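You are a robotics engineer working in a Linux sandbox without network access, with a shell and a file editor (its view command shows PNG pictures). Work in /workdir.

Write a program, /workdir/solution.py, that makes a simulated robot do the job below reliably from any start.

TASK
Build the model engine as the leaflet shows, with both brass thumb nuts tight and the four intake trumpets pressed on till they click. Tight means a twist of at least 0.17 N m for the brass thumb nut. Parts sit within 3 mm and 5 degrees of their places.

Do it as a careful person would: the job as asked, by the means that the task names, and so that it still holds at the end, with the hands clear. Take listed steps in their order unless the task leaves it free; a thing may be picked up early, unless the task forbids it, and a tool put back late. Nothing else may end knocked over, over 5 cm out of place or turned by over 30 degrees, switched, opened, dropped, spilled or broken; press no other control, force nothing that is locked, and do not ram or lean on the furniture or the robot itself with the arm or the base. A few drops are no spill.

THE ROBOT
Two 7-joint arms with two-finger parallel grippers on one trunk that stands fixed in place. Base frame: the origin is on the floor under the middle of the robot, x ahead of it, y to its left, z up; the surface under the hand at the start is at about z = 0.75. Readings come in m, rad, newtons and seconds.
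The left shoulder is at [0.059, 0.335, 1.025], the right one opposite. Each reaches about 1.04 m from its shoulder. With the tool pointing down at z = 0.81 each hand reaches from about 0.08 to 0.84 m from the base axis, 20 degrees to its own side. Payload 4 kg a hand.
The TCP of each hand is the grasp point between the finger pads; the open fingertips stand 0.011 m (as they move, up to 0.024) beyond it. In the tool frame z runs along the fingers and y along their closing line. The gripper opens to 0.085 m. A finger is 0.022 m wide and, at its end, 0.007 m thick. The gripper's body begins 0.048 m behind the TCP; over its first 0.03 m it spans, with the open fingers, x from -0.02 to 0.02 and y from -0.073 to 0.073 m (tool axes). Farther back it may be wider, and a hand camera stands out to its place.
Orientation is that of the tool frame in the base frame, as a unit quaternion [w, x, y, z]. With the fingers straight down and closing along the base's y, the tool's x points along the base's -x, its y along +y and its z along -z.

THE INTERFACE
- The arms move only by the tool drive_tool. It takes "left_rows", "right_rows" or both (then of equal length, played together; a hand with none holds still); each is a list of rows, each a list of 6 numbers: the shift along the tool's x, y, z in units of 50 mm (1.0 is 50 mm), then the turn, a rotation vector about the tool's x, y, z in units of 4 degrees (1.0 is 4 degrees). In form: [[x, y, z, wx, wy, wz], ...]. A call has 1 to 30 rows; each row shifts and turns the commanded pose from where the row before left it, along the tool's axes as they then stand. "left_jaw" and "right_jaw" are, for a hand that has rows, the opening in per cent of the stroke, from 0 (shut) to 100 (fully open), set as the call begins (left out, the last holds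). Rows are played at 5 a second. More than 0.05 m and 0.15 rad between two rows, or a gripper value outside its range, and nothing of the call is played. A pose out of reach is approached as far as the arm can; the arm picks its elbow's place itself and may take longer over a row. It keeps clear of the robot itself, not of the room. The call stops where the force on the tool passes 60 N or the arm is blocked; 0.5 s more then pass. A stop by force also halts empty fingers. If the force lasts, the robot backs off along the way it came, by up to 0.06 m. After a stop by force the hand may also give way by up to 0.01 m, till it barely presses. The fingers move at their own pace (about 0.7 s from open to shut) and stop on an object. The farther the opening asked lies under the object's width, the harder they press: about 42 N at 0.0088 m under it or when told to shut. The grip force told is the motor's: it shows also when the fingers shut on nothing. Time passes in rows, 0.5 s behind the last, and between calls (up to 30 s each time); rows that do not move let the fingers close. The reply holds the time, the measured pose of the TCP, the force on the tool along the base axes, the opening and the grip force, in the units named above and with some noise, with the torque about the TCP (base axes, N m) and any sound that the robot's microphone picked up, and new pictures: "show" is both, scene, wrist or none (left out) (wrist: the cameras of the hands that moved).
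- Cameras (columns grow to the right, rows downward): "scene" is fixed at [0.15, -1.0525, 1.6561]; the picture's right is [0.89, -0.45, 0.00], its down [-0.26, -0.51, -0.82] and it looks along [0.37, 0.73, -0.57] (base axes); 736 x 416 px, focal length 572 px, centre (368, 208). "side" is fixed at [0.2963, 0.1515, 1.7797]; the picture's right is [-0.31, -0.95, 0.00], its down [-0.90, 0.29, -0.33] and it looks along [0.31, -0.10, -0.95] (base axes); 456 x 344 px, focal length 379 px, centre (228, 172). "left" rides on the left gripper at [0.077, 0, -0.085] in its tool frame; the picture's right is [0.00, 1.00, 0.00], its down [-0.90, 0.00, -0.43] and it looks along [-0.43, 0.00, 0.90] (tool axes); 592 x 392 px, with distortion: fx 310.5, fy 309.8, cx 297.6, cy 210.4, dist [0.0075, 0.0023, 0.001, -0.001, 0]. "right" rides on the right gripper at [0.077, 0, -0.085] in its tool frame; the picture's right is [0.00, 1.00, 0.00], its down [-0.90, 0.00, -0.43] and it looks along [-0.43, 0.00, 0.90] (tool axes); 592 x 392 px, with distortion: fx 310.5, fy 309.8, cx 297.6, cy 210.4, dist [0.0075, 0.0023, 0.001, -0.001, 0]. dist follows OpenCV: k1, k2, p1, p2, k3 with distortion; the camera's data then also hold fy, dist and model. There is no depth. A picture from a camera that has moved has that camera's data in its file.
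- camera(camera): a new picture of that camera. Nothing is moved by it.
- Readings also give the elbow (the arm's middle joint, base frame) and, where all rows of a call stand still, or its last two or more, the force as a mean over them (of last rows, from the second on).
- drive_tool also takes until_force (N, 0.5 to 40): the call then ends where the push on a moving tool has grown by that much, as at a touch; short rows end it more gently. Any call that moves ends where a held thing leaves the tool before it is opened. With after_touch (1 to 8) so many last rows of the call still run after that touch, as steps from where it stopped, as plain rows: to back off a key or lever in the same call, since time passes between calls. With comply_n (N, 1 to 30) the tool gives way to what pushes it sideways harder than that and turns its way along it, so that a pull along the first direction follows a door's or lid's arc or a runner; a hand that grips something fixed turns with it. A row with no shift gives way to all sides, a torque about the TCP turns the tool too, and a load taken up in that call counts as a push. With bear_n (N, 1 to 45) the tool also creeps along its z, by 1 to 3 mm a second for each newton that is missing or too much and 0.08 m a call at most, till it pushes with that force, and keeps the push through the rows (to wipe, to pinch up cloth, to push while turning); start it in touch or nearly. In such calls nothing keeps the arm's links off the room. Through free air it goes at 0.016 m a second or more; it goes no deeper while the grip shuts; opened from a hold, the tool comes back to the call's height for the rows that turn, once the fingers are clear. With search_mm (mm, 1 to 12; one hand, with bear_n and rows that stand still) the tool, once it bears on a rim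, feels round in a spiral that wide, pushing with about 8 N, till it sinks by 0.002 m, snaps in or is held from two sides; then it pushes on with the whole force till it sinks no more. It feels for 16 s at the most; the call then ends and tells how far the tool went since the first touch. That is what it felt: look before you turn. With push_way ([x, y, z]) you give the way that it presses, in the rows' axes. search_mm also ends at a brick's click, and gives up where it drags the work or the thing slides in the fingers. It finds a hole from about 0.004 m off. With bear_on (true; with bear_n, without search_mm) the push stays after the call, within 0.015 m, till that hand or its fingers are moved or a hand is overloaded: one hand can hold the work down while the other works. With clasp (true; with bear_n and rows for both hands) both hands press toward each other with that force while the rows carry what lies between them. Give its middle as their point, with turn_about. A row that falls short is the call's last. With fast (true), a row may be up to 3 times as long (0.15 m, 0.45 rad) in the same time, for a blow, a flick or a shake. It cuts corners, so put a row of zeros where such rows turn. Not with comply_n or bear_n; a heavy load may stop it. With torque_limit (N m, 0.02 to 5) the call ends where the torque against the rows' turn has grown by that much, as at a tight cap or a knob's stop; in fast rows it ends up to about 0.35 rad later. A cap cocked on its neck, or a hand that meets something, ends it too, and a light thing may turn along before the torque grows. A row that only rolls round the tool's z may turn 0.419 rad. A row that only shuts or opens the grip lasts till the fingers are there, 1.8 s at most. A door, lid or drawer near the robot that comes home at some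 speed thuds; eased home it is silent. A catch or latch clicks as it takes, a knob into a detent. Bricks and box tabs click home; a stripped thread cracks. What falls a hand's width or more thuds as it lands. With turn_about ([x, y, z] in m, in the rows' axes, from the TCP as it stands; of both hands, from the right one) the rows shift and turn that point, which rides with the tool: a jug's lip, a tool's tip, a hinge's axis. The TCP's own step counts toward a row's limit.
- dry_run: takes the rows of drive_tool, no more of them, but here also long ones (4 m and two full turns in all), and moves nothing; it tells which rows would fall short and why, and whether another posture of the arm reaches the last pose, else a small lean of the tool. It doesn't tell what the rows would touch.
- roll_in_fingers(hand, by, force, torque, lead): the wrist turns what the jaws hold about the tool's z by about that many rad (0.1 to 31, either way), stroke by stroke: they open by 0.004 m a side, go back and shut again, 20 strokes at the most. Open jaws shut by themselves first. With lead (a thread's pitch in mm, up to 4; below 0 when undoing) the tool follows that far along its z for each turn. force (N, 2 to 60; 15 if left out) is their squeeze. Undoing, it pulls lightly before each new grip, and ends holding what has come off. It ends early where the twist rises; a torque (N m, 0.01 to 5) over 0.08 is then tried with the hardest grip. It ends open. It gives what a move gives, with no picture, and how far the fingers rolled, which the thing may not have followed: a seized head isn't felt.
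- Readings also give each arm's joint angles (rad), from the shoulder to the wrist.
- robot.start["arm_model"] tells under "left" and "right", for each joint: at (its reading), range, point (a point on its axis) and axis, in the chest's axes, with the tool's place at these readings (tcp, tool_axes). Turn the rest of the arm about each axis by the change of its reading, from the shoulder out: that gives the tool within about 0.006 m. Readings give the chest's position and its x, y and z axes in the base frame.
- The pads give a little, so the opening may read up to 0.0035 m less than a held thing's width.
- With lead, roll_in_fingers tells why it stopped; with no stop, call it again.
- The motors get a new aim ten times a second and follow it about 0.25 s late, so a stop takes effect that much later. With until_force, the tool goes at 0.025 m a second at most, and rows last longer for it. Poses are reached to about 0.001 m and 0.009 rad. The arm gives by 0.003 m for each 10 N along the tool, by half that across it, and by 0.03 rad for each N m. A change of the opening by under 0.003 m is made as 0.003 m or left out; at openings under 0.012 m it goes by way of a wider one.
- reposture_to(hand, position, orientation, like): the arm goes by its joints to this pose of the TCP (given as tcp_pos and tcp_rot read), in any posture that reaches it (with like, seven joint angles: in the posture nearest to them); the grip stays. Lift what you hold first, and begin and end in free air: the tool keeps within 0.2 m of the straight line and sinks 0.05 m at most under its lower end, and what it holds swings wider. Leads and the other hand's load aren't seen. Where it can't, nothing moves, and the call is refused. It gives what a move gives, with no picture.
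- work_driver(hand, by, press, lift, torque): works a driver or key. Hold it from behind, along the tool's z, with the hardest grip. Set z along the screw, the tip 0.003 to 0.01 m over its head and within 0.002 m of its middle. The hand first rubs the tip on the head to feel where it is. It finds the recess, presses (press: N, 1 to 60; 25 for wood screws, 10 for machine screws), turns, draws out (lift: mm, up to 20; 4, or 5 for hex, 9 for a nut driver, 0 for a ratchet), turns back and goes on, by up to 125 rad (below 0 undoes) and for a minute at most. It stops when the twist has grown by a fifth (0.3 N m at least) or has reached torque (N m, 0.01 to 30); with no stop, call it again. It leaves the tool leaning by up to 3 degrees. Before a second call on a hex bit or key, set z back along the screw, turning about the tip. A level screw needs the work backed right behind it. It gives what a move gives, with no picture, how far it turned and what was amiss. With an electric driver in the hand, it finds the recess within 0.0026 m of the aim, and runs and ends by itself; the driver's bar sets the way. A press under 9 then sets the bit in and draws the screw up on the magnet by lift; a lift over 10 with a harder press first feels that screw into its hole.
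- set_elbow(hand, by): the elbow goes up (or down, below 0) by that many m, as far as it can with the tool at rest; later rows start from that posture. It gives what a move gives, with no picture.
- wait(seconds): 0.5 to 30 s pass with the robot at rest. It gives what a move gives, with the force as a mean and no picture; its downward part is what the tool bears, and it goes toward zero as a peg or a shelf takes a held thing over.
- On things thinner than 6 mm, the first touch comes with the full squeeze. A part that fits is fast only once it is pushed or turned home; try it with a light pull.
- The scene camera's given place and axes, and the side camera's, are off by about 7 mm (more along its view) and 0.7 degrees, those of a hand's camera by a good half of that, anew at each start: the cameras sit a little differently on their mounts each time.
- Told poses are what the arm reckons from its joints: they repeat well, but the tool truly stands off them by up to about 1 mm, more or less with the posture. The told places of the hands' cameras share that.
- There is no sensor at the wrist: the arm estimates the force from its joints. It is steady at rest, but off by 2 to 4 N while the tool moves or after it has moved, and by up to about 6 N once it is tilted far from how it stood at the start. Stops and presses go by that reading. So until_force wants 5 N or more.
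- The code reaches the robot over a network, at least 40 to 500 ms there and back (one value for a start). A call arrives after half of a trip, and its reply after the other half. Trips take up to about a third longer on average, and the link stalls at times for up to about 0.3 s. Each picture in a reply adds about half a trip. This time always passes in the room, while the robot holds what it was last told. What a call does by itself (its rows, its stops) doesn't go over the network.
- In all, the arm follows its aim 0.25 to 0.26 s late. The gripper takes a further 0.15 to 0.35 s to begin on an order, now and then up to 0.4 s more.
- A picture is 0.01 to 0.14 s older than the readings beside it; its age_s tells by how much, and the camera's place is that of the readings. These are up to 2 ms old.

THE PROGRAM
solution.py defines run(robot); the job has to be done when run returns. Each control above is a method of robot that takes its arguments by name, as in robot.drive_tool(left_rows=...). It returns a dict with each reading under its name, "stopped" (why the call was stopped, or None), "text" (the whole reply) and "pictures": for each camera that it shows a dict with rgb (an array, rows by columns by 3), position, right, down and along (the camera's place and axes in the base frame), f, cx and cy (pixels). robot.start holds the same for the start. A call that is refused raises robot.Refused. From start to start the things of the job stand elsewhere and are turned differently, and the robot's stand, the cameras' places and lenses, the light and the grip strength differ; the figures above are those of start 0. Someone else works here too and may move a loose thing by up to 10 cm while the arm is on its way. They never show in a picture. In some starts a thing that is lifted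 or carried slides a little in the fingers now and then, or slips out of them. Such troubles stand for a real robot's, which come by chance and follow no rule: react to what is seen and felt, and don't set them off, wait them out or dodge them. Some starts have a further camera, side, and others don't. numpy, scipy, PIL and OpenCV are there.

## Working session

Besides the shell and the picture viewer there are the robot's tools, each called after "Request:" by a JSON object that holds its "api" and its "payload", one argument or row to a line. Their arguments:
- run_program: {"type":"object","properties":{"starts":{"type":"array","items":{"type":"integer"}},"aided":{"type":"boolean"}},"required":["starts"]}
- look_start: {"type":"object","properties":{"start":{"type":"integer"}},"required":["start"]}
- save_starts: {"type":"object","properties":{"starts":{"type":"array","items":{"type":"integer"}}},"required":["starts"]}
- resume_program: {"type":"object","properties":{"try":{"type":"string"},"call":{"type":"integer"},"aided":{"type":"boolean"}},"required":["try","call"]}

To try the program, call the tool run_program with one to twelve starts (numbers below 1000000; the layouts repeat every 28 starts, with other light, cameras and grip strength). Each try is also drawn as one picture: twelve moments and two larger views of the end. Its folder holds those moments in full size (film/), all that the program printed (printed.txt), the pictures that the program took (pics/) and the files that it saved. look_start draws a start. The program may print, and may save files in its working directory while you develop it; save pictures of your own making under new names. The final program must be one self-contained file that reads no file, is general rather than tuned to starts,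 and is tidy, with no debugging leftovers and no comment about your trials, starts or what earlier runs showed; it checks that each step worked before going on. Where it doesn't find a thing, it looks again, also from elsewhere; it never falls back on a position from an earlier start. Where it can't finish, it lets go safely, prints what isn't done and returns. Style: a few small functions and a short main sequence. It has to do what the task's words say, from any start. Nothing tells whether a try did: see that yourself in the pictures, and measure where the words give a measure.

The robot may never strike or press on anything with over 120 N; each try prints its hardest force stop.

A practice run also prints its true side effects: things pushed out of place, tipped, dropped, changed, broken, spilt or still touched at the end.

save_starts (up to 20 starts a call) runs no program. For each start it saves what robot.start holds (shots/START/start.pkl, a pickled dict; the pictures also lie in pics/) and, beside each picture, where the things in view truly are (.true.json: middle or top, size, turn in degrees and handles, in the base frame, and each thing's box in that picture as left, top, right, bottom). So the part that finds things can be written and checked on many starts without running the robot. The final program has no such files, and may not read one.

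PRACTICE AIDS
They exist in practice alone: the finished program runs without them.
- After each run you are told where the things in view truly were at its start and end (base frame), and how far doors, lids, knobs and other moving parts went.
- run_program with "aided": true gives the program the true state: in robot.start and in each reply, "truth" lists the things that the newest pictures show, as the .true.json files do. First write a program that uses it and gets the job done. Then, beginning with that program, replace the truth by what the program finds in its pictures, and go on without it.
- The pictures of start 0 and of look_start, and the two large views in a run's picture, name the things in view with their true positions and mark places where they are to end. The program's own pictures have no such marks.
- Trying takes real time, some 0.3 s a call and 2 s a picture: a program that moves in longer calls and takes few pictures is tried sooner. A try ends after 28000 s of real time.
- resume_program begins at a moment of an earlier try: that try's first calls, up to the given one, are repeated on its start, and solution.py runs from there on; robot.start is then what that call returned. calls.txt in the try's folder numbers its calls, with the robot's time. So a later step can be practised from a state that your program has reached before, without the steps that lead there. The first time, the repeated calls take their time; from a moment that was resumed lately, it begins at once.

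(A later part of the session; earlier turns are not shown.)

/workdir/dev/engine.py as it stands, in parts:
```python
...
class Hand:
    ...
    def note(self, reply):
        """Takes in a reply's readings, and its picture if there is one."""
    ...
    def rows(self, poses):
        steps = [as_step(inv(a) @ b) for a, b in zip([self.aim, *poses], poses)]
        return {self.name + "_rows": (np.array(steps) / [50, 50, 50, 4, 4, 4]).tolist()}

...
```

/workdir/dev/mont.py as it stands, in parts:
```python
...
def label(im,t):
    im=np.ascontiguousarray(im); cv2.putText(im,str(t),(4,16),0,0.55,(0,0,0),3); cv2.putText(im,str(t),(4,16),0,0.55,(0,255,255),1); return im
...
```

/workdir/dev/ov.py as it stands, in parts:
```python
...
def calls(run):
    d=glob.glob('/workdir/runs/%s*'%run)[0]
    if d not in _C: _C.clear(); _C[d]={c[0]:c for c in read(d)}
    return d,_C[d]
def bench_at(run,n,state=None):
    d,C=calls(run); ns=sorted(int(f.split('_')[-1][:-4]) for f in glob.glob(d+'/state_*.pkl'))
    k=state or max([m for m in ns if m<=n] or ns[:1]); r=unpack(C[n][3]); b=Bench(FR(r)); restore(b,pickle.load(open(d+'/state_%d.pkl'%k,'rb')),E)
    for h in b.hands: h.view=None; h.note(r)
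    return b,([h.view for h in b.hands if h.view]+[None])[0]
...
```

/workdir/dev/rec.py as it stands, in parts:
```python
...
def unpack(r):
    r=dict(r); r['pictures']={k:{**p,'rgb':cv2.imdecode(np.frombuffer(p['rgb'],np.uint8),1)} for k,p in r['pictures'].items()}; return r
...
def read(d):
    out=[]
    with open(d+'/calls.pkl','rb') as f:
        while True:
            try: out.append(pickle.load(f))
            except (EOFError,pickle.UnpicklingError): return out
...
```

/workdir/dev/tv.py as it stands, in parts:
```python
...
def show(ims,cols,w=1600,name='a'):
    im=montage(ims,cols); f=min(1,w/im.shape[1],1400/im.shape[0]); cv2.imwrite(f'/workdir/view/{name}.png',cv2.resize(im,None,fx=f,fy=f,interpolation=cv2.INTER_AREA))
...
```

View /workdir/view/a.png

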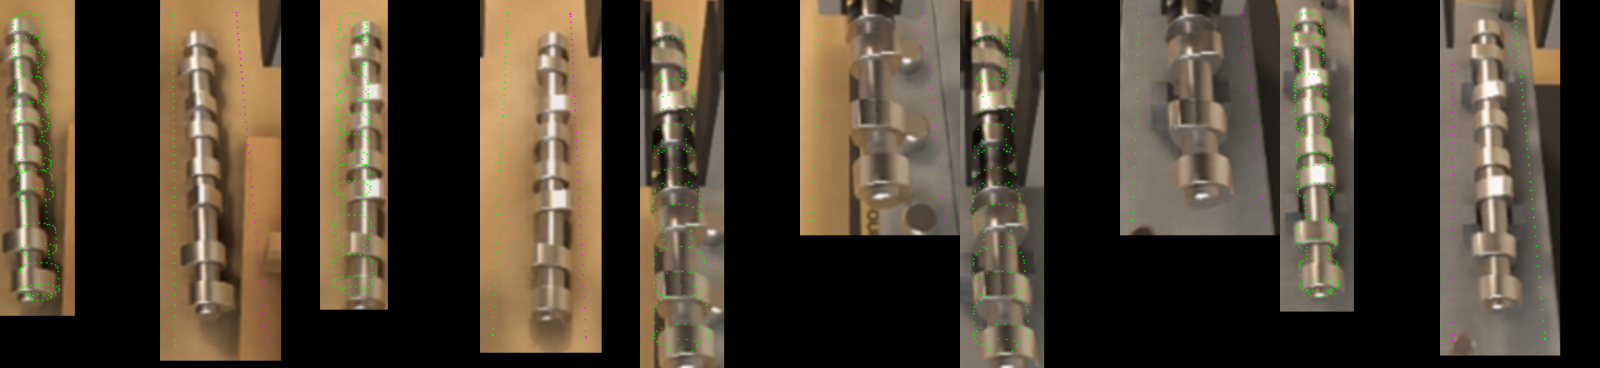

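```bash
cd /workdir; grep -v "eng \|held " runs/022_start39/log.txt | grep -v "lower left -\?[01]\.\|took\|TEXT: None | heard: snap" | cut -c1-170
```

```text
   9   25 LOCATE 42s engine [596.0 120.2 -90.0] {'cover': 1, 'block': 1, ' head': 1, 'shaft': 2, 'b nut': 2, 'umpet': 4, 'liner': 4}
  11   59 PLAN camshaft l cost 27 from [667.6 155.1 7.3] tilt 20 -> stage0 [420.0 0.0] tilt 20 3.2s J56 [19.7 72.1]
  12   64   spot 20/20 m 80 [6.5 0.2 1.2 0.0 -3.6 -0.1]
  23   80 PLAN crankshaft l cost 7 from [754.5 125.7 24.6] tilt 20 -> seat tilt 0 1.8s J56 [29.2 61.9]
  24   86   spot 52/52 m 92 [-0.1 -0.7 0.1 -0.0 0.4 -0.0]
  39  108   SEATED crankshaft 46/46/33 [0.7 0.5 0.7 0.0 -0.1 0.1]
  40  108 PLAN cylinder block l cost 3 from [548.2 365.1 0.1] tilt 0 -> seat tilt 0 0.1s J56 [10.1 65.7]
  41  113   spot 74/74 m 74 [-0.4 -0.2 -0.0 0.0 -0.0 0.1]
  55  134   lower left 3.6 [0.1 0.3 44.3] F [-0.3 2.5 4.5] 
  58  138   SEATED cylinder block 74/75/74 [-0.4 -0.2 1.9 0.3 0.6 -0.1]
  59  138 PLAN cylinder liner l cost 6 from [483.0 218.7 -0.1] tilt 10 -> seat tilt 10 0.7s J56 [11.6 66.6]
  60  142   spot 59/59 m 45 [-0.4 0.1 0.1 -0.0 -0.0 0.0]
  72  161   SEATED cylinder liner 78/78/78 [0.1 0.2 -0.7 -0.3 0.4 0.0]
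  73  161 PLAN cylinder liner l cost 6 from [546.2 263.5 -0.0] tilt 10 -> seat tilt 10 0.8s J56 [7.6 72.1]
  74  165   spot 59/59 m 45 [-0.4 -0.2 0.0 -0.0 -0.0 0.0]
  89  187   SEATED cylinder liner 84/84/35 [-0.1 -0.2 -0.1 0.1 -0.1 -0.0]
  90  187 PLAN cylinder liner l cost 7 from [511.4 133.2 -0.3] tilt 20 -> seat tilt 20 0.8s J56 [22.6 69.2]
  91  191   spot 56/56 m 42 [-0.2 0.1 0.3 -0.0 0.0 -0.0]
 106  212   SEATED cylinder liner 84/32/9 [0.0 -0.0 -0.1 0.1 0.0 -0.0]
 107  212 PLAN cylinder liner l cost 9 from [836.7 393.8 0.1] tilt 20 -> seat tilt 20 0.2s J56 [30.5 72.3]
 108  218   spot 69/69 m 55 [-0.7 -0.5 -0.0 -0.0 0.0 -0.0]
 123  241   SEATED cylinder liner 69/68/63 [-0.2 0.1 -1.2 -0.0 -0.5 0.0]
 125  245 PLAN cylinder head r cost 7 from [640.8 -166.3 -0.6] tilt 10 -> seat tilt 10 0.1s J56 [0.4 72.4]
 126  250   spot 66/66 m 66 [-0.1 0.5 0.6 0.0 0.0 0.0]
 141  272   lower left 2.6 [-0.6 0.3 83.4] F [0.3 -0.7 3.4] 
 144  276   SEATED cylinder head 58/58/58 [0.3 0.1 -0.3 0.0 0.4 0.2]
 146  281 PLAN camshaft l cost 4 from [420.0 0.0 6.5] tilt 0 -> seat tilt 0 0.2s J56 [4.3 72.5]
 147  286    !! spot the camshaft is not where it was [9.5 9.5] [0.0]
 147  286    !! take the camshaft is not where it was [9.5 9.5] [0.0]
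 147  286 PRINT Trouble: the camshaft is not where it was
 156  304 LOCATE 27s engine [596.1 120.0 -89.9] {'cover': 1, 'shaft': 1, 'b nut': 2, 'umpet': 4}
 158  335 PLAN camshaft l cost 4 from [421.3 -8.7 6.5] tilt 1 -> seat tilt 0 0.2s J56 [34.3 77.8]
 159  338   spot 21/21 m 81 [0.5 0.4 -0.7 0.0 -1.6 -0.5]
 172  357   lower left 3.0 [0.7 -0.0 113.0] F [0.1 1.8 4.6] 
 175  360   SEATED camshaft 26/15/17 [-0.5 -0.2 -0.2 -0.0 -0.7 0.1]
 176  360 PLAN cam cover l cost 5 from [692.1 341.5 0.2] tilt 0 -> seat tilt 0 0.1s J56 [20.2 74.7]
 177  364   spot 67/67 m 67 [0.0 1.1 -0.1 0.0 0.0 -0.1]
 188  381   SEATED cam cover 69/70/67 [0.3 -0.6 1.0 0.3 -0.9 -0.2]
 189  381 PLAN thumb nut l cost 6 from [495.5 -68.1 -0.1] tilt 0 -> seat tilt 0 0.5s J56 [21.6 75.9]
 190  385   spot 77/77 m 77 [-0.5 0.0 -0.0 -0.0 0.0 -0.0]
 205  404   lower left 2.2 [-67.9 10.1 133.3] F [-0.3 1.6 6.3] 
 213  475    TEXT: None | fingers rolled: 15.533 / strokes: 6
 214  534    TEXT: None | fingers rolled: 12.566 / strokes: 5
 215  610    TEXT: the twist at the wrist rose to the torque asked for | fingers rolled: 10.088 / strokes: 7 / stopped: the twist at the wrist rose to the torque asked fo
 217  613   SEATED thumb nut 60/34/33 [0.3 -0.0 0.3 -0.0 0.3 -0.0]
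 218  613 PLAN thumb nut l cost 6 from [579.0 -38.1 -0.1] tilt 0 -> seat tilt 0 0.4s J56 [-2.8 75.2]
 219  619   spot 77/77 m 77 [-0.4 0.1 0.0 -0.0 -0.0 -0.0]
 232  636   lower left 2.6 [67.9 -9.9 133.7] F [0.1 1.1 4.8] 
 239  707    TEXT: None | fingers rolled: 15.533 / strokes: 6
 240  767    TEXT: None | fingers rolled: 12.566 / strokes: 5
 241  831    TEXT: the twist at the wrist rose to the torque asked for | fingers rolled: 10.088 / strokes: 6 / stopped: the twist at the wrist rose to the torque asked fo
 243  834   SEATED thumb nut 62/61/26 [-0.1 0.2 0.8 -0.2 0.4 -0.0]
 244  834 PLAN intake trumpet l cost 25 from [714.1 -106.4 8.8] tilt 35 -> stage0 [460.0 200.0] tilt 52 0.7s J56 [-0.2 78.8]
 245  841   spot 68/30/68 m 46 [-0.0 0.1 -0.3 -0.3 -0.0 0.0]
 255  859 PLAN intake trumpet l cost 3 from [460.0 200.0 0.0] tilt 0 -> seat tilt 0 0.3s J56 [-16.3 56.8]
 256  864   spot 65/65 m 39 [-4.6 0.5 0.0 0.0 -0.0 0.0]
 268  880   lower left 2.5 [-41.5 -28.7 105.2] F [-0.6 1.0 7.2] 
 277  890   SEATED intake trumpet 61/56/56 [0.0 -0.1 -0.2 0.1 0.7 -0.0]
 278  890 PLAN intake trumpet l cost 26 from [760.6 -38.3 9.0] tilt 35 -> stage0 [460.0 200.0] tilt 52 0.6s J56 [18.9 73.3]
 280  900   spot 75/31/75 m 23 [0.0 0.3 0.3 0.3 0.0 -0.0]
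 288  918   lower left 2.4 [-79.7 -135.4 0.5] F [-0.9 2.9 1.9] STOP
 291  921 PLAN intake trumpet l cost 3 from [460.0 200.0 0.0] tilt 0 -> seat tilt 0 0.2s J56 [-2.2 53.5]
 292  925   spot 67/67 m 39 [-0.2 0.2 0.0 0.0 -0.0 0.0]
 305  942   lower left 2.2 [-13.7 -29.0 104.9] F [2.5 0.0 4.1] 
 402 1052    !! feed the intake trumpet does not go into its seat [] [40.0]
 402 1052 PRINT Trouble: the intake trumpet does not go into its seat
 410 1068 LOCATE 28s engine [596.3 120.2 -90.0] {'umpet': 2}
 418 1110 PLAN intake trumpet l cost 3 from [460.0 200.0 0.0] tilt 0 -> seat tilt 0 0.3s J56 [24.3 48.7]
 419 1113   spot 67/67 m 26 [0.5 1.5 0.0 -0.0 0.0 0.0]
 429 1127   lower left 2.4 [-13.9 -28.3 105.1] F [-0.1 1.5 5.2] 
 440 1140   SEATED intake trumpet 63/58/38 [0.0 0.1 0.0 -0.4 0.7 0.0]
 442 1144 PLAN intake trumpet r cost 30 from [703.3 -29.0 8.9] tilt 35 -> stage0 [460.0 0.0] tilt 52 0.5s J56 [0.2 72.1]
 444 1152   spot 76/33/76 m 76 [-0.1 -1.0 -0.8 -0.1 -0.0 0.0]
 456 1177 PLAN intake trumpet l cost 3 from [460.0 0.0 0.0] tilt 0 -> seat tilt 0 0.2s J56 [9.3 72.5]
 457 1182   spot 62/62 m 43 [-1.1 -0.4 0.0 0.0 0.0 -0.0]
 476 1207   SEATED intake trumpet 61/57/28 [0.1 0.1 0.6 -0.3 0.7 -0.0]
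 478 1212 PLAN intake trumpet r cost 45 from [820.4 -132.1 9.0] tilt 25 -> stage1 [449.5 -218.2] tilt 10 1.9s J56 [5.2 72.4]
 479 1217   spot 63/36/63 m 63 [-0.1 -0.4 -1.4 -0.7 0.0 0.0]
 486 1232   lower left 2.6 [339.1 -145.7 10.5] F [1.4 -0.9 1.0] STOP
 490 1239 PLAN intake trumpet l cost 26 from [449.5 -218.2 9.2] tilt 45 -> stage0 [460.0 200.0] tilt 43 0.6s J56 [11.0 73.2]
 491 1244    !! spot the intake trumpet is not where it was [26.8 21.7 26.8] [19.1]
 491 1244    !! take the intake trumpet is not where it was [26.8 21.7 26.8] [19.1]
 491 1244 PRINT Trouble: the intake trumpet is not where it was
 500 1262 LOCATE 28s engine [596.4 120.2 -90.1] {'umpet': 1}
 502 1293 PLAN intake trumpet l cost 26 from [452.7 -220.7 8.9] tilt 45 -> stage0 [460.0 200.0] tilt 43 0.5s J56 [35.7 78.5]
 503 1298   spot 53/33/53 m 53 [0.0 0.5 -0.4 -0.3 0.0 0.0]
 514 1316 PLAN intake trumpet l cost 4 from [460.0 200.0 0.0] tilt 0 -> seat tilt 0 0.2s J56 [58.3 66.5]
 515 1320   spot 66/66 m 42 [2.2 -0.6 0.0 -0.0 0.0 0.0]
 527 1337   lower left 2.3 [42.0 -28.6 105.0] F [0.8 1.6 4.7] 
 620 1443    !! feed the intake trumpet does not go into its seat [] [42.3]
 620 1443 PRINT Trouble: the intake trumpet does not go into its seat
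 636 1474 LOCATE 46s engine [596.5 120.0 -89.9] {}
 644 1518 PLAN intake trumpet l cost 4 from [460.0 200.0 0.0] tilt 0 -> seat tilt 0 0.3s J56 [25.0 51.1]
 645 1520    !! spot the intake trumpet is not where it was [-4.3 -4.3] [-0.0]
 645 1520    !! take the intake trumpet is not where it was [-4.3 -4.3] [-0.0]
 645 1520 PRINT Trouble: the intake trumpet is not where it was
 662 1555 LOCATE 59s engine [596.4 120.0 -90.0] {'umpet': 1}
 664 1589 PLAN intake trumpet l cost 25 from [477.5 211.0 8.8] tilt 45 -> stage0 [400.0 160.0] tilt 43 0.5s J56 [28.9 72.0]
 665 1593   spot 57/36/57 m 57 [0.0 0.0 -0.3 -0.1 0.0 0.0]
 672 1607   lower left 2.1 [-41.4 -196.3 0.1] F [3.1 1.2 -2.3] STOP
 675 1610 PLAN intake trumpet l cost 4 from [400.0 160.0 0.0] tilt 0 -> seat tilt 0 0.2s J56 [48.9 81.7]
 676 1613   spot 66/66 m 44 [-0.2 -0.2 0.0 0.0 0.0 -0.0]
 699 1643   SEATED intake trumpet 62/61/62 [-0.1 0.2 0.1 0.3 -0.4 0.0]
 702 1648 PRINT The engine is built.
```

```bash
cd /workdir; grep -v "eng \|held " runs/022_start30/log.txt | grep -v "lower left -\?[01]\.\|took\|TEXT: None | heard: snap" | cut -c1-150
```

```text
   8   15 LOCATE 42s engine [474.3 11.5 -123.9] {'block': 1, 'cover': 1, ' head': 1, 'shaft': 2, 'b nut': 2, 'umpet': 4, 'liner': 4}
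  10   49 PLAN crankshaft l cost 12 from [724.4 3.8 25.0] tilt 20 -> seat tilt 0 1.0s J56 [19.1 72.1]
  11   54   spot 58/58 m 98 [-0.1 -1.4 0.1 -0.0 0.4 0.3]
  26   79   SEATED crankshaft 58/58/55 [-0.4 -0.3 1.6 -0.0 -0.5 0.0]
  27   79 PLAN cylinder block l cost 6 from [632.6 320.0 0.1] tilt 0 -> seat tilt 0 0.1s J56 [14.9 58.9]
  28   85   spot 83/83 m 83 [0.9 0.0 -0.0 -0.0 -0.0 0.0]
  44  112   lower left 3.4 [0.9 0.1 44.1] F [-2.6 1.2 10.9] 
  47  116   SEATED cylinder block 76/76/76 [-0.2 -0.1 0.8 0.1 0.5 0.2]
  48  116 PLAN cylinder liner l cost 6 from [469.9 204.9 -0.0] tilt 10 -> seat tilt 10 0.6s J56 [13.2 60.7]
  49  121   spot 55/55 m 41 [-0.4 1.2 0.0 0.0 0.0 -0.0]
  59  139   SEATED cylinder liner 84/85/30 [0.1 0.2 -0.1 -0.1 0.1 0.0]
  60  139 PLAN cylinder liner l cost 6 from [527.6 240.0 0.1] tilt 10 -> seat tilt 10 0.6s J56 [16.0 73.1]
  61  143   spot 58/58 m 44 [-0.4 0.6 -0.0 0.0 -0.0 0.0]
  75  166   SEATED cylinder liner 85/85/33 [0.0 -0.1 0.2 0.1 0.2 -0.0]
  76  166 PLAN cylinder liner l cost 6 from [569.7 152.0 0.1] tilt 10 -> seat tilt 10 0.5s J56 [15.8 73.3]
  77  169   spot 52/52 m 38 [-0.6 0.4 -0.0 0.0 0.0 -0.0]
  91  191   SEATED cylinder liner 86/86/33 [0.1 0.2 0.2 -0.2 -0.0 0.0]
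  92  191 PLAN cylinder liner l cost 7 from [817.5 281.4 -0.0] tilt 20 -> seat tilt 20 0.2s J56 [14.8 74.6]
  93  196   spot 64/64 m 50 [-0.9 0.1 0.0 0.0 0.0 -0.0]
 109  222   SEATED cylinder liner 72/72/70 [-0.0 0.5 -0.3 -0.2 -0.0 0.0]
 111  227 PLAN cylinder head r cost 5 from [593.2 -204.4 -0.2] tilt 0 -> seat tilt 0 0.1s J56 [0.7 72.5]
 112  230   spot 61/61 m 61 [1.8 -0.6 0.2 0.0 0.0 0.3]
 121  248   lower left 3.3 [-0.5 -0.3 84.1] F [-1.1 1.8 7.9] 
 124  252   SEATED cylinder head 50/49/38 [0.1 -0.1 0.5 0.5 -0.1 -0.1]
 126  256 PLAN camshaft l cost 5 from [687.6 9.1 19.5] tilt 10 -> seat tilt 0 0.2s J56 [2.0 72.0]
 127  261   spot 24/24 m 84 [2.6 1.5 -3.4 -0.0 -2.1 2.1]
 140  280   lower left 2.6 [0.4 -0.2 112.6] F [0.0 -0.5 5.7] 
 143  285   SEATED camshaft 32/17/14 [-0.4 0.4 -0.6 0.0 -0.7 0.0]
 144  285 PLAN cam cover l cost 6 from [670.5 238.3 -0.1] tilt 0 -> seat tilt 0 0.1s J56 [15.9 68.8]
 145  290   spot 78/78 m 78 [1.8 1.3 0.1 0.0 -0.0 0.1]
 154  308   lower left 2.6 [-0.2 0.5 103.3] F [1.4 1.8 6.1] 
 157  312   SEATED cam cover 75/76/76 [0.1 -0.1 0.0 0.0 0.1 0.0]
 159  316 PLAN thumb nut r cost 5 from [505.6 -151.5 -0.1] tilt 0 -> seat tilt 0 0.4s J56 [-2.0 72.1]
 160  321   spot 76/76 m 76 [-0.7 -1.7 -0.0 0.0 -0.0 -0.0]
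 169  335   lower left 3.0 [-68.6 9.7 134.1] F [0.1 -0.5 5.9] 
 177  408    TEXT: None | fingers rolled: 16.057 / strokes: 6
 178  467    TEXT: None | fingers rolled: 12.392 / strokes: 5
 179  532    TEXT: the twist at the wrist rose to the torque asked for | fingers rolled: 9.652 / strokes: 6 / stopped: the twist at the wrist rose to 
 181  535   SEATED thumb nut 70/69/19 [-0.8 0.5 -0.9 -0.5 -0.3 0.0]
 183  540 PLAN thumb nut l cost 5 from [371.0 -149.6 -0.1] tilt 0 -> seat tilt 0 0.3s J56 [1.4 72.0]
 184  545   spot 77/77 m 77 [-0.8 0.9 0.0 -0.0 0.0 -0.0]
 193  559   lower left 3.7 [68.8 -9.9 134.8] F [-2.2 2.2 7.5] 
 199  630    TEXT: None | fingers rolled: 15.708 / strokes: 6
 200  689    TEXT: None | fingers rolled: 12.566 / strokes: 5
 201  753    TEXT: the twist at the wrist rose to the torque asked for | fingers rolled: 9.652 / strokes: 6 / stopped: the twist at the wrist rose to 
 203  756   SEATED thumb nut 66/66/28 [-0.2 0.2 0.7 0.1 0.2 -0.0]
 204  756 PLAN intake trumpet l cost 25 from [628.5 93.0 9.0] tilt 35 -> stage0 [440.0 200.0] tilt 52 1.5s J56 [12.6 71.0]
 205  761   spot 78/34/78 m 53 [-0.1 -0.7 -0.2 -0.1 -0.0 0.0]
 212  776   lower left 2.0 [-136.4 -132.8 -0.7] F [1.9 0.5 1.4] STOP
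 215  779 PLAN intake trumpet l cost 3 from [440.0 200.0 0.0] tilt 0 -> seat tilt 0 0.3s J56 [-17.5 54.1]
 216  784   spot 73/73 m 35 [-0.9 1.2 0.0 0.0 -0.0 0.0]
 232  807   SEATED intake trumpet 70/70/68 [0.3 -0.3 -0.5 -0.3 -0.8 -0.0]
 234  816 PLAN intake trumpet r cost 42 from [674.9 -271.0 8.9] tilt 0 -> stage1 [449.5 -218.2] tilt 0 5.1s J56 [12.7 73.7]
 235  820   spot 79/53/79 m 79 [-0.1 0.5 -2.4 0.3 0.0 -0.0]
 242  833   lower left 2.0 [204.5 109.9 10.0] F [0.2 -1.5 1.3] STOP
 246  841 PLAN intake trumpet l cost 24 from [449.5 -218.2 9.2] tilt 45 -> stage0 [440.0 200.0] tilt 43 1.6s J56 [3.6 72.3]
 247  846   spot 67/35/67 m 67 [0.1 0.8 2.3 0.4 0.0 -0.0]
 254  861   lower left 2.7 [-135.5 -133.0 -0.7] F [0.3 2.0 1.5] STOP
 257  864 PLAN intake trumpet l cost 3 from [440.0 200.0 0.0] tilt 0 -> seat tilt 0 0.3s J56 [51.7 60.6]
 258  869   spot 72/72 m 47 [0.4 0.7 0.0 0.0 0.0 0.0]
 271  888   lower left 3.4 [-13.6 -28.2 106.0] F [0.0 0.9 4.6] 
 276  894   SEATED intake trumpet 64/63/44 [0.3 -0.1 -0.7 0.2 -1.5 0.0]
 278  904 PLAN intake trumpet r cost 43 from [741.5 -316.4 9.2] tilt 5 -> stage1 [450.5 218.2] tilt 5 5.3s J56 [8.6 72.4]
 279  908   spot 36/32/36 m 35 [-0.0 3.0 -1.3 1.2 0.0 -0.1]
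 286  922   lower left 2.2 [-157.4 -135.3 8.7] F [0.2 -1.9 4.1] 
 290  932 PLAN intake trumpet l cost 25 from [450.5 218.2 9.2] tilt 45 -> stage0 [540.0 240.0] tilt 42 1.5s J56 [-1.1 71.8]
 291  936   spot 24/74/74 m 63 [1.7 -0.2 40.2 -179.0 0.0 7.8]
 292  936 PLAN intake trumpet l cost 25 from [430.5 183.2 9.3] tilt 55 -> stage0 [540.0 240.0] tilt 33 1.5s J56 [53.5 60.7]
 293  943   spot 67/52/67 m 67 [-0.1 0.9 -0.1 -0.1 0.0 0.0]
 300  958   lower left 2.5 [-225.7 -72.6 -0.2] F [-0.3 0.5 5.3] 
 304  962 PLAN intake trumpet l cost 3 from [540.0 240.0 0.0] tilt 0 -> seat tilt 0 0.1s J56 [10.6 87.1]
 305  966   spot 67/67 m 36 [0.3 -0.7 0.0 0.0 -0.0 -0.0]
 319  987   lower left 2.8 [14.3 -28.8 105.5] F [0.2 0.6 6.4] 
 325  994   SEATED intake trumpet 65/65/40 [0.1 0.2 -1.6 -0.3 -1.4 -0.0]
 327 1003 PLAN intake trumpet r cost 43 from [710.7 -112.9 8.9] tilt 5 -> stage1 [450.5 218.2] tilt 5 4.9s J56 [4.9 71.9]
 328 1008   spot 61/41/61 m 61 [0.1 1.3 1.6 0.3 0.0 -0.0]
 339 1031 PLAN intake trumpet l cost 25 from [450.5 218.2 9.2] tilt 45 -> stage0 [540.0 240.0] tilt 42 1.6s J56 [-3.5 71.5]
 340 1035    !! spot the intake trumpet is not where it was [75.8 29.0 75.8] [21.8]
 340 1035    !! take the intake trumpet is not where it was [75.8 29.0 75.8] [21.8]
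 340 1035 PRINT Trouble: the intake trumpet is not where it was
 349 1054 LOCATE 32s engine [474.6 11.2 -124.1] {'umpet': 1}
 351 1088 PLAN intake trumpet l cost 26 from [451.3 219.6 9.0] tilt 35 -> stage0 [540.0 240.0] tilt 52 1.6s J56 [24.2 73.9]
 352 1092   spot 75/31/75 m 50 [-0.1 -0.2 -0.5 -0.4 0.0 0.0]
 363 1111 PLAN intake trumpet l cost 4 from [540.0 240.0 0.0] tilt 0 -> seat tilt 0 0.2s J56 [-48.2 66.2]
 364 1115   spot 71/71 m 40 [0.1 0.7 0.0 -0.0 0.0 -0.0]
 373 1131   lower left 3.5 [42.0 -28.5 106.2] F [-0.4 0.9 7.8] 
 378 1137   SEATED intake trumpet 64/65/62 [-0.2 0.2 -0.4 0.1 0.8 -0.0]
 381 1144 PRINT The engine is built.
```

```bash
cd /workdir/dev; awk '$1>=296 && $1<=345' ../runs/022_start39/log.txt | cut -c1-150; cat > calls.py <<'E'
"""calls.py RUN a b : calls with TCP in engine frame"""
from ov import *
run,a,b_=sys.argv[1],int(sys.argv[2]),int(sys.argv[3]); d,C=calls(run); b,_=bench_at(run,a)
for n in range(a,b_+1):
    _,k,kw,r=C[n]
    if k=='dry_run': continue
    nm=kw.get('hand') or ('left' if 'left_rows' in kw else 'right'); h=[h for h in b.hands if h.name==nm][0]; h.note({**r,'pictures':{}})
    P=inv(b.engine.pose)@h.pose; rows=np.array(kw.get(nm+'_rows',[[0]*6]))
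    print(n,'%.0f'%r['t'],k[:5],nm[0],len(rows),np.round(rows.sum(0)[:3]*50,1),{a:b for a,b in kw.items() if 'rows' not in a and a!='hand' and b!='none'},'TCP',np.round(P[:3,3],1),'w %.1f/%.0f'%(h.width,r[nm+'_gripper_force']),'F',np.round(r[nm+'_wrist_force'],0),'Tz %.2f'%r[nm+'_ft_torque'][2],(r['stopped'] or '')[:30],[l for l in r['text'].split('\n') if 'heard' in l] or '')
E
python calls.py 022_start39 303 322;python calls.py 022_start39 267 276
```

```text
 296  931   took w 20.9
 297  933   held 53/52/14 [0.1 0.1 -0.0 0.2 0.0 -0.0] w 20.9
 297  933   eng 60 [0.0 -0.3 -0.0 0.1]
 299  936   lower left -0.5 [-14.3 -29.8 131.2] F [1.5 1.9 -0.2] 
 300  937   held 63/58/19 [-0.1 0.1 0.4 -0.2 0.1 -0.0] w 20.9
 300  937   eng 61 [0.1 -0.0 0.1 -0.0]
 305  942   lower left 2.2 [-13.7 -29.0 104.9] F [2.5 0.0 4.1] 
 317  956   held 27/17/13 [0.1 0.1 0.0 0.0 0.2 0.0] w 20.5
 317  956   eng 61 [-0.0 -0.1 0.0 0.0]
 322  962   lower left -0.1 [-14.1 -29.5 102.6] F [1.2 1.0 -0.2] 
 334  975   held 20/15/13 [0.2 0.3 0.6 0.1 -0.1 -0.0] w 20.5
 334  975   eng 60 [0.1 0.1 0.0 0.0]
 339  981   lower left -0.6 [-14.4 -28.0 102.1] F [1.0 0.7 1.2] 
303 940 drive l 1 [-0.4  0.3  0.4] {} TCP [-13.9 -30.1 188.7] w 20.9/22 F [1. 2. 0.] Tz 0.06  
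304 941 drive l 1 [-0.4 -0.5  0.4] {} TCP [-14.7 -29.7 187. ] w 20.9/22 F [ 0. -1. -0.] Tz -0.01  
305 942 drive l 4 [-0.1 -0.  27.7] {'until_force': 15} TCP [-14.  -29.5 161.5] w 20.9/21 F [2. 0. 4.] Tz 0.20  
306 944 drive l 2 [-0.  -0.   3.5] {} TCP [-13.5 -29.1 161.2] w 20.9/21 F [ 1.  0. 10.] Tz 0.20  
307 945 drive l 2 [-0.  -0.   3.5] {} TCP [-13.5 -28.8 160.6] w 20.9/21 F [ 1. -1. 12.] Tz 0.08  
308 946 drive l 2 [-0.  -0.   3.5] {} TCP [-13.2 -28.4 157.4] w 20.9/22 F [-1.  3. 12.] Tz 0.18  
309 947 drive l 2 [-0.  -0.   3.5] {} TCP [-13.2 -28.4 153.6] w 20.5/21 F [ 2.  0. 13.] Tz 0.09  
310 948 drive l 2 [-0.  -0.   3.5] {} TCP [-13.2 -27.4 152.3] w 20.5/20 F [ 1.  2. 16.] Tz 0.08  
311 949 drive l 2 [-0.  -0.   3.5] {} TCP [-13.2 -27.5 152.2] w 20.5/21 F [-1.  3. 22.] Tz 0.07  
312 950 drive l 2 [-0.  -0.   3.5] {} TCP [-13.2 -27.6 152.1] w 20.5/20 F [-2.  4. 26.] Tz 0.09  
313 951 drive l 2 [-0.  -0.   3.5] {} TCP [-13.2 -27.6 152. ] w 20.5/20 F [-4.  5. 31.] Tz 0.10  
314 952 drive l 2 [-0.  -0.   3.5] {} TCP [-13.2 -27.1 151.8] w 21.1/21 F [-6.  6. 36.] Tz 0.09  
315 953 drive l 1 [  0.    0.  -24.2] {} TCP [-14.  -28.5 152.6] w 20.5/20 F [ 5.  1. -0.] Tz -0.03  
316 955 drive l 4 [  0.1   0.  -26.8] {'until_force': 12} TCP [-14.2 -29.6 180.2] w 20.5/21 F [ 1.  0. -0.] Tz -0.14  
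317 956 drive l 2 [0. 0. 0.] {'show': 'wrist'} TCP [-14.3 -29.6 180.1] w 20.5/20 F [ 2.  0. -0.] Tz -0.13  
318 957 drive l 1 [ 0.2 -0.6 -8.7] {} TCP [-13.8 -29.3 189. ] w 20.5/21 F [ 1.  1. -1.] Tz -0.15  
319 958 drive l 1 [-0.3 -0.3  0.2] {} TCP [-13.7 -29.3 189.3] w 20.5/21 F [ 1.  2. -1.] Tz -0.03  
320 959 drive l 1 [-0.4 -0.3  0.5] {} TCP [-14.6 -27.5 188. ] w 20.5/21 F [ 2.  0. -0.] Tz 0.11  
321 960 drive l 1 [ 0.5  1.5 -0.8] {} TCP [-14.1 -30.3 189.2] w 20.5/21 F [2. 1. 1.] Tz 0.07  
322 962 drive l 4 [-0.   0.2 29.4] {'until_force': 15} TCP [-14.5 -29.9 159.7] w 20.5/20 F [ 1.  1. -0.] Tz 0.21  
267 878 drive l 1 [-0.2  0.3  0. ] {} TCP [-41.9 -29.  187.5] w 21.1/22 F [1. 1. 0.] Tz 0.18  
268 880 drive l 4 [ 0.  0. 29.] {'until_force': 15} TCP [-41.6 -29.  161. ] w 20.9/22 F [-1.  1.  7.] Tz 0.20  
269 881 drive l 2 [0.  0.  3.5] {} TCP [-41.1 -27.7 160.5] w 20.9/22 F [ 0.  1. 11.] Tz 0.16  
270 882 drive l 2 [0.  0.  3.5] {} TCP [-41.1 -26.9 158.9] w 20.9/22 F [ 1.  2. 12.] Tz 0.16  
271 883 drive l 2 [0.  0.  3.5] {} TCP [-41.  -26.8 156.1] w 20.5/20 F [ 2.  2. 12.] Tz 0.16  
272 884 drive l 2 [0.  0.  3.5] {} TCP [-40.8 -26.2 152.1] w 20.5/20 F [ 1.  2. 13.] Tz 0.19  
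273 885 drive l 2 [0.  0.  3.5] {} TCP [-40.9 -26.3 151.8] w 20.5/20 F [-0.  1. 18.] Tz 0.17  
274 886 drive l 2 [0.  0.  3.5] {} TCP [-40.9 -26.5 151.7] w 20.5/21 F [-2.  0. 23.] Tz 0.14  ['heard: snap']
275 887 drive l 1 [ -0.   -0.  -14.2] {} TCP [-41.2 -28.1 152.1] w 20.5/21 F [ 2. -2.  0.] Tz 0.02  
276 889 drive l 1 [-0.  0.  0.] {'left_jaw': 33.41148886283705} TCP [-42. -29. 152.] w 28.4/0 F [1. 1. 0.] Tz -0.01  
```

```bash
cd /workdir/dev; cat > t_grip.py <<'E'
from rec import *
import sys,glob,re
for d in sorted(glob.glob('/workdir/runs/%s*'%sys.argv[1])):
    C={c[0]:c for c in read(d)}; out=[]
    for l in open(d+'/log.txt'):
        if ' took w' in l:
            n=int(l.split()[0]); r=C[n][3]; h='left' if 'left_rows' in C[n][2] else 'right'
            out.append('%s%.0f/%.0f'%(h[0],1000*r[h+'_gripper_width'],r[h+'_gripper_force']))
    print(d[-11:],' '.join(out))
E
python t_grip.py 022; python t_grip.py 015; python calls.py 022_start37 245 259; python - <<'E'
from rec import *
C={c[0]:c for c in read('/workdir/runs/022_start37')}
print(C[255][3]['text'][-420:]); print(C[255][3].keys())
E
```

```text
022_start30 l24/40 l36/38 l24/39 l24/39 l24/39 l23/38 r57/39 l11/39 l34/38 r25/39 l25/39 l14/39 l21/37 r14/39 l14/39 l22/38 r42/38 l14/39 l21/36 r42/38 l14/39 l21/37
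022_start31 l11/37 r24/38 l36/38 l24/38 l24/38 l23/38 r23/38 l57/38 l11/38 l34/38 l25/38
022_start37 l11/24 l24/24 l36/24 l24/24 l24/24 l24/24 l24/24 r57/24 l11/24 l34/23 r25/24 l25/24 r25/24 l25/24 l24/24 l24/24 l24/24
022_start39 l11/23 l24/22 l36/23 l23/23 l24/24 l23/23 l24/23 r57/23 l12/23 l34/23 l25/23 l25/23 l14/22 l21/22 l14/22 l21/21 l21/22 r14/23 l22/23 r42/23 l14/23 l22/22 l14/23 l21/22
245 414 drive l 1 [ 0.5  0.7 -0.6] {} TCP [-68.2  10.  172.1] w 25.3/24 F [ 1. -0. -2.] Tz 0.02  
246 415 drive l 2 [ 0.   0.  13.2] {'until_force': 15} TCP [-68.4  10.4 161.6] w 25.3/24 F [ 2. -0.  2.] Tz 0.06  
247 416 drive l 1 [0. 0. 0.] {'left_jaw': 39.038686987104334} TCP [-68.4  10.4 161.5] w 33.2/0 F [ 0. -0. -1.] Tz 0.04  
248 418 drive l 8 [ 0.   0.3 -0.7] {} TCP [-68.2   8.6 159.8] w 33.2/0 F [ 1.  0. -1.] Tz -0.09  
249 419 drive l 1 [ 1.  -0.8 -1.7] {} TCP [-68.6   9.7 160.5] w 33.2/0 F [ 1.  1. -0.] Tz -0.07  
250 420 drive l 1 [ 0.3  0.2 -1. ] {} TCP [-68.3  10.8 162.3] w 33.2/0 F [ 0.  0. -2.] Tz -0.10  
251 421 drive l 1 [-0.8  0.6  0.8] {} TCP [-67.6   9.5 162.1] w 33.2/0 F [-1.  0. -2.] Tz -0.12  
252 422 drive l 1 [-0.1 -0.7  0.6] {} TCP [-68.8   9.8 160.7] w 33.2/0 F [-1. -0. -1.] Tz -0.04  
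253 484 roll_ l 1 [0 0 0] {'by': 20, 'lead': 1.0, 'torque': 0.3} TCP [-66.4  11.1 158.6] w 38.5/0 F [-0.  0. -1.] Tz -0.01  
254 557 roll_ l 1 [0 0 0] {'by': 20, 'lead': 1.0, 'torque': 0.3} TCP [-67.5  10.4 157.3] w 38.5/0 F [ 1.  0. -1.] Tz -0.06  
255 598 roll_ l 1 [0 0 0] {'by': 20, 'lead': 1.0, 'torque': 0.3} TCP [-67.5  10.4 155.9] w 37.6/0 F [ 0.  1. -2.] Tz 0.00 it turns too hard, or the stro 
256 669 roll_ l 1 [0 0 0] {'by': 20, 'lead': 1.0, 'torque': 0.3} TCP [-72.3  10.6 152.1] w 0.0/20 F [-0.  0. -1.] Tz -0.02 the grip shut on nothing 
257 671 roll_ l 1 [0 0 0] {'by': 20, 'lead': 1.0, 'torque': 0.3} TCP [-72.3  10.6 152.1] w 0.0/19 F [-0.  0. -1.] Tz 0.00 the jaws are shut, and hold no 
258 673 roll_ l 1 [0 0 0] {'by': 20, 'lead': 1.0, 'torque': 0.3} TCP [-72.3  10.6 152.1] w 0.0/19 F [-0.  0. -1.] Tz -0.01 the jaws are shut, and hold no 
259 674 drive l 2 [  0.2   0.  -37.7] {} TCP [-72.2  10.2 188.9] w 0.0/20 F [ 0.  1. -1.] Tz 0.01  
2.35, -1.85, 2.01]
right_ft_torque: [0.27, -0.54, -0.01]
right_gripper_width: 0.0381
right_gripper_force: 0.1
right_joint angles: [-0.333, 0.206, 0.267, 1.681, -0.058, 1.264, 2.183]
right_elbow: [0.141, -0.364, 1.4359]
chest position: [-0.0, 0.0001, 1.025]
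chest axes: [[1.0, 0.0, 0.0], [0.0, 1.0, 0.0], [0.0, 0.0, 1.0]]
fingers rolled: 4.608
strokes: 4
stopped: it turns too hard, or the strokes slip, at about 0.24 N m
dict_keys(['stopped', 'text', 't', 'left_tcp_pos', 'left_tcp_rot', 'left_wrist_force', 'left_mean force', 'left_ft_torque', 'left_gripper_width', 'left_gripper_force', 'left_joint angles', 'left_elbow', 'right_tcp_pos', 'right_tcp_rot', 'right_wrist_force', 'right_mean force', 'right_ft_torque', 'right_gripper_width', 'right_gripper_force', 'right_joint angles', 'right_elbow', 'chest position', 'chest axes', 'fingers rolled', 'strokes', 'pictures'])Traceback (most recent call last):
  File "/workdir/dev/t_grip.py", line 5, in <module>
    for l in open(d+'/log.txt'):
             ~~~~^^^^^^^^^^^^^^
FileNotFoundError: [Errno 2] No such file or directory: '/workdir/runs/015_start1/log.txt'
```

```bash
cd /workdir/dev; cat > t_cam2.py <<'E'
from ov import *
ims=[]
for run,ns in (('022_start31',(11,166,171,183)),('022_start39',(12,147,159,164,175)),('022_start30',(127,132,143))):
    d,C=calls(run)
    for n in ns:
        while not C[n][3].get('pictures'): n+=1
        p=list(unpack(C[n][3])['pictures'].values())[0]['rgb'][::-1,::-1,::-1]
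        ims.append(label(cv2.resize(p[40:330,255:345],None,fx=3,fy=3,interpolation=cv2.INTER_CUBIC),run[-2:]+':%d'%n))
show(ims,6,1620)
E
python t_cam2.py
```

```text
(no output)
```

View /workdir/view/a.png

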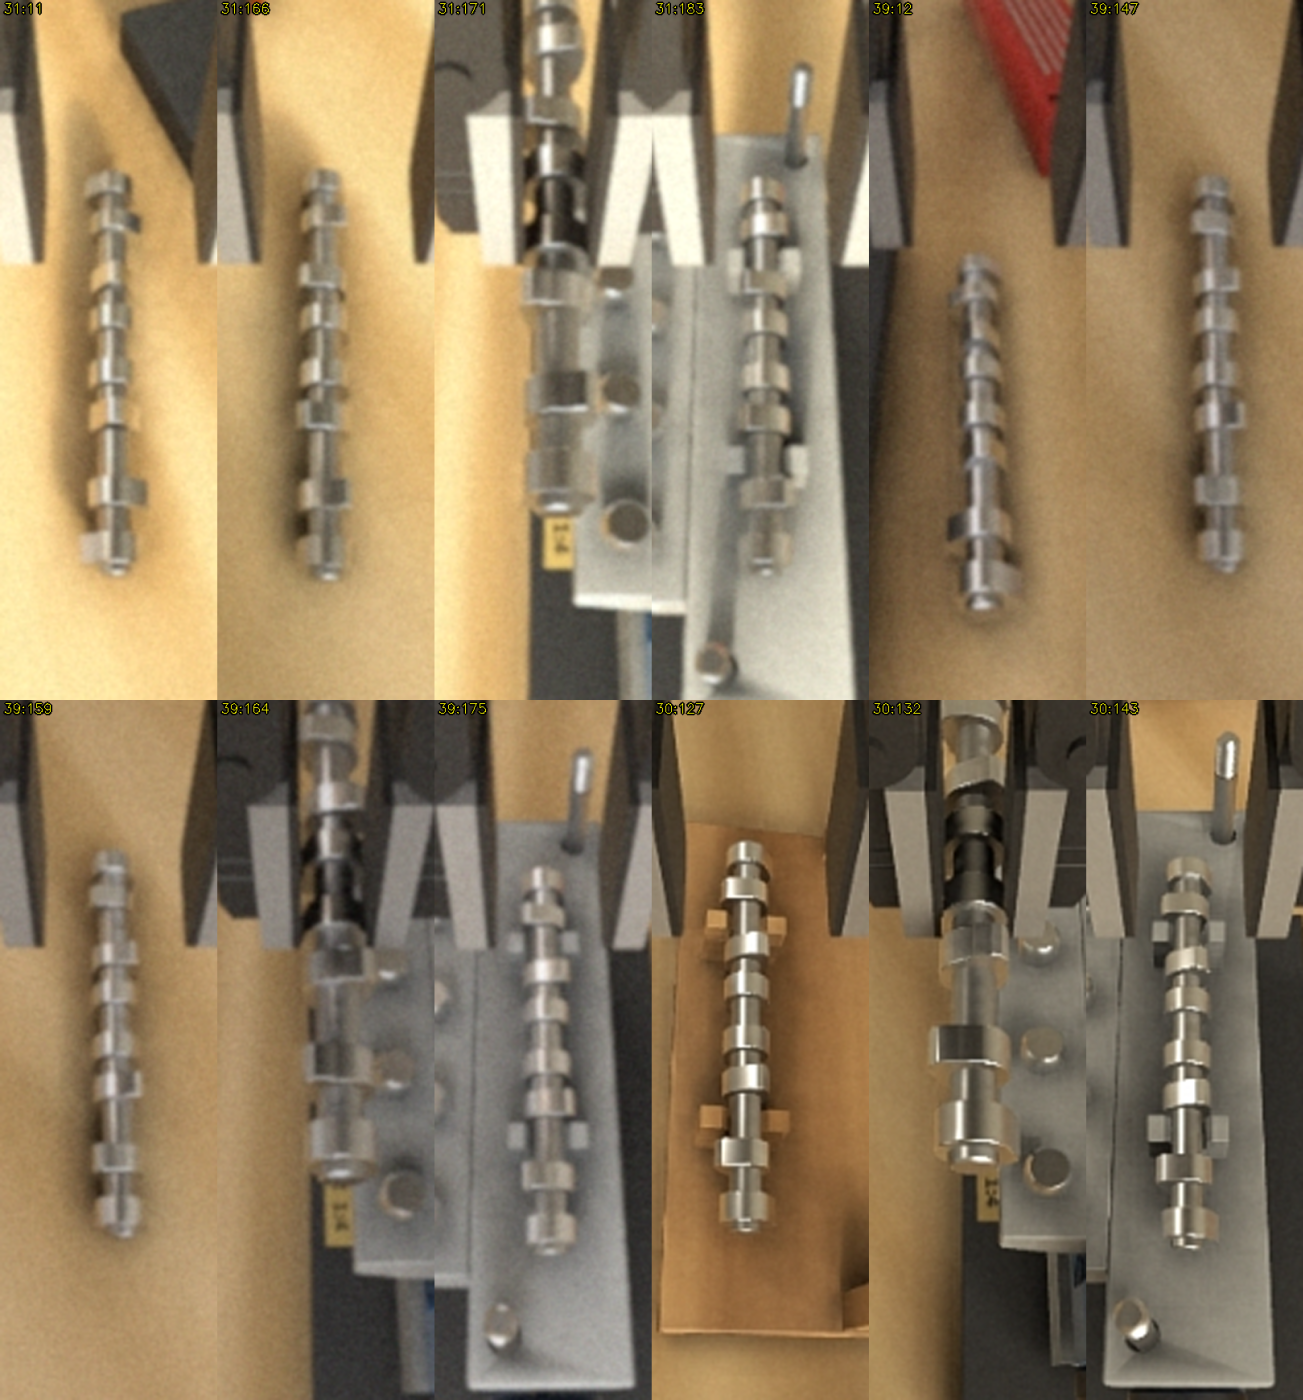

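```bash
cd /workdir/dev; cp -r src src_022
grep -h "held " ../runs/022_start3[0179]/log.txt | awk '{split($4,a,"/"); printf "%s:%s ", a[1], $NF} END{print ""}' | fold -w 200 | head -20
```

```text
64:23.8 61:23.8 76:36.0 75:36.0 61:24.1 72:24.1 66:23.8 70:23.8 63:23.8 68:23.8 65:23.1 63:23.1 52:56.8 55:56.8 33:10.9 28:10.9 82:34.0 82:34.0 63:25.1 62:25.1 65:25.1 64:25.1 78:13.9 75:20.8 74:20.8 
65:13.9 66:13.9 62:21.5 65:21.5 32:42.2 74:13.9 60:20.8 70:20.8 56:42.2 75:13.9 65:20.8 67:20.8 29:10.9 40:23.8 56:23.8 74:35.9 73:35.9 71:23.8 65:23.8 57:23.8 73:23.8 56:23.0 72:23.0 62:23.0 58:23.0 
52:56.9 51:56.9 31:11.3 26:11.3 76:33.9 76:33.9 62:25.4 65:25.4 13:10.8 30:23.5 28:23.5 76:36.1 77:36.1 65:23.5 78:23.5 72:23.5 74:23.5 74:23.5 74:23.5 69:23.5 56:23.5 62:57.2 63:57.2 11:11.2 12:11.2 
12:10.8 12:10.8 18:10.8 16:10.8 81:34.1 80:34.1 67:25.3 69:25.3 68:25.3 66:24.9 73:24.4 73:24.4 72:24.4 71:24.4 69:24.4 71:24.4 68:24.4 thumb:75.4] 70:24.4 71:24.4 71:24.4 69:24.4 66:24.4 69:24.4 69:2
4.4 68:24.4 thumb:71.7] 70:24.4 69:24.4 66:24.4 70:24.4 70:24.4 71:24.4 70:24.4 69:24.4 thumb:70.8] 71:24.4 72:24.4 70:24.4 70:24.4 71:24.4 70:24.4 69:24.4 67:24.4 70:24.4 17:10.8 54:23.5 50:23.5 38:3
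6.1 72:36.1 56:23.1 60:23.1 64:23.5 74:23.5 51:23.1 71:23.1 65:23.5 56:23.5 64:56.8 64:56.8 31:11.7 24:11.7 78:34.1 76:34.1 64:24.9 65:24.9 52:24.4 51:24.4 50:14.1 58:21.1 60:21.1 77:14.1 53:20.9 63:2
0.9 27:20.5 20:20.5 20:20.5 8:20.0 16:20.0 intake:78.7] 4:20.0 57:20.9 64:20.9 74:14.1 59:21.6 60:21.6 58:42.0 56:14.1 64:21.6 64:21.6 36:20.5 26:20.5 15:20.5 6:20.5 2:20.5 intake:70.5] 7:20.0 67:14.1
 63:21.1 67:21.1 
```

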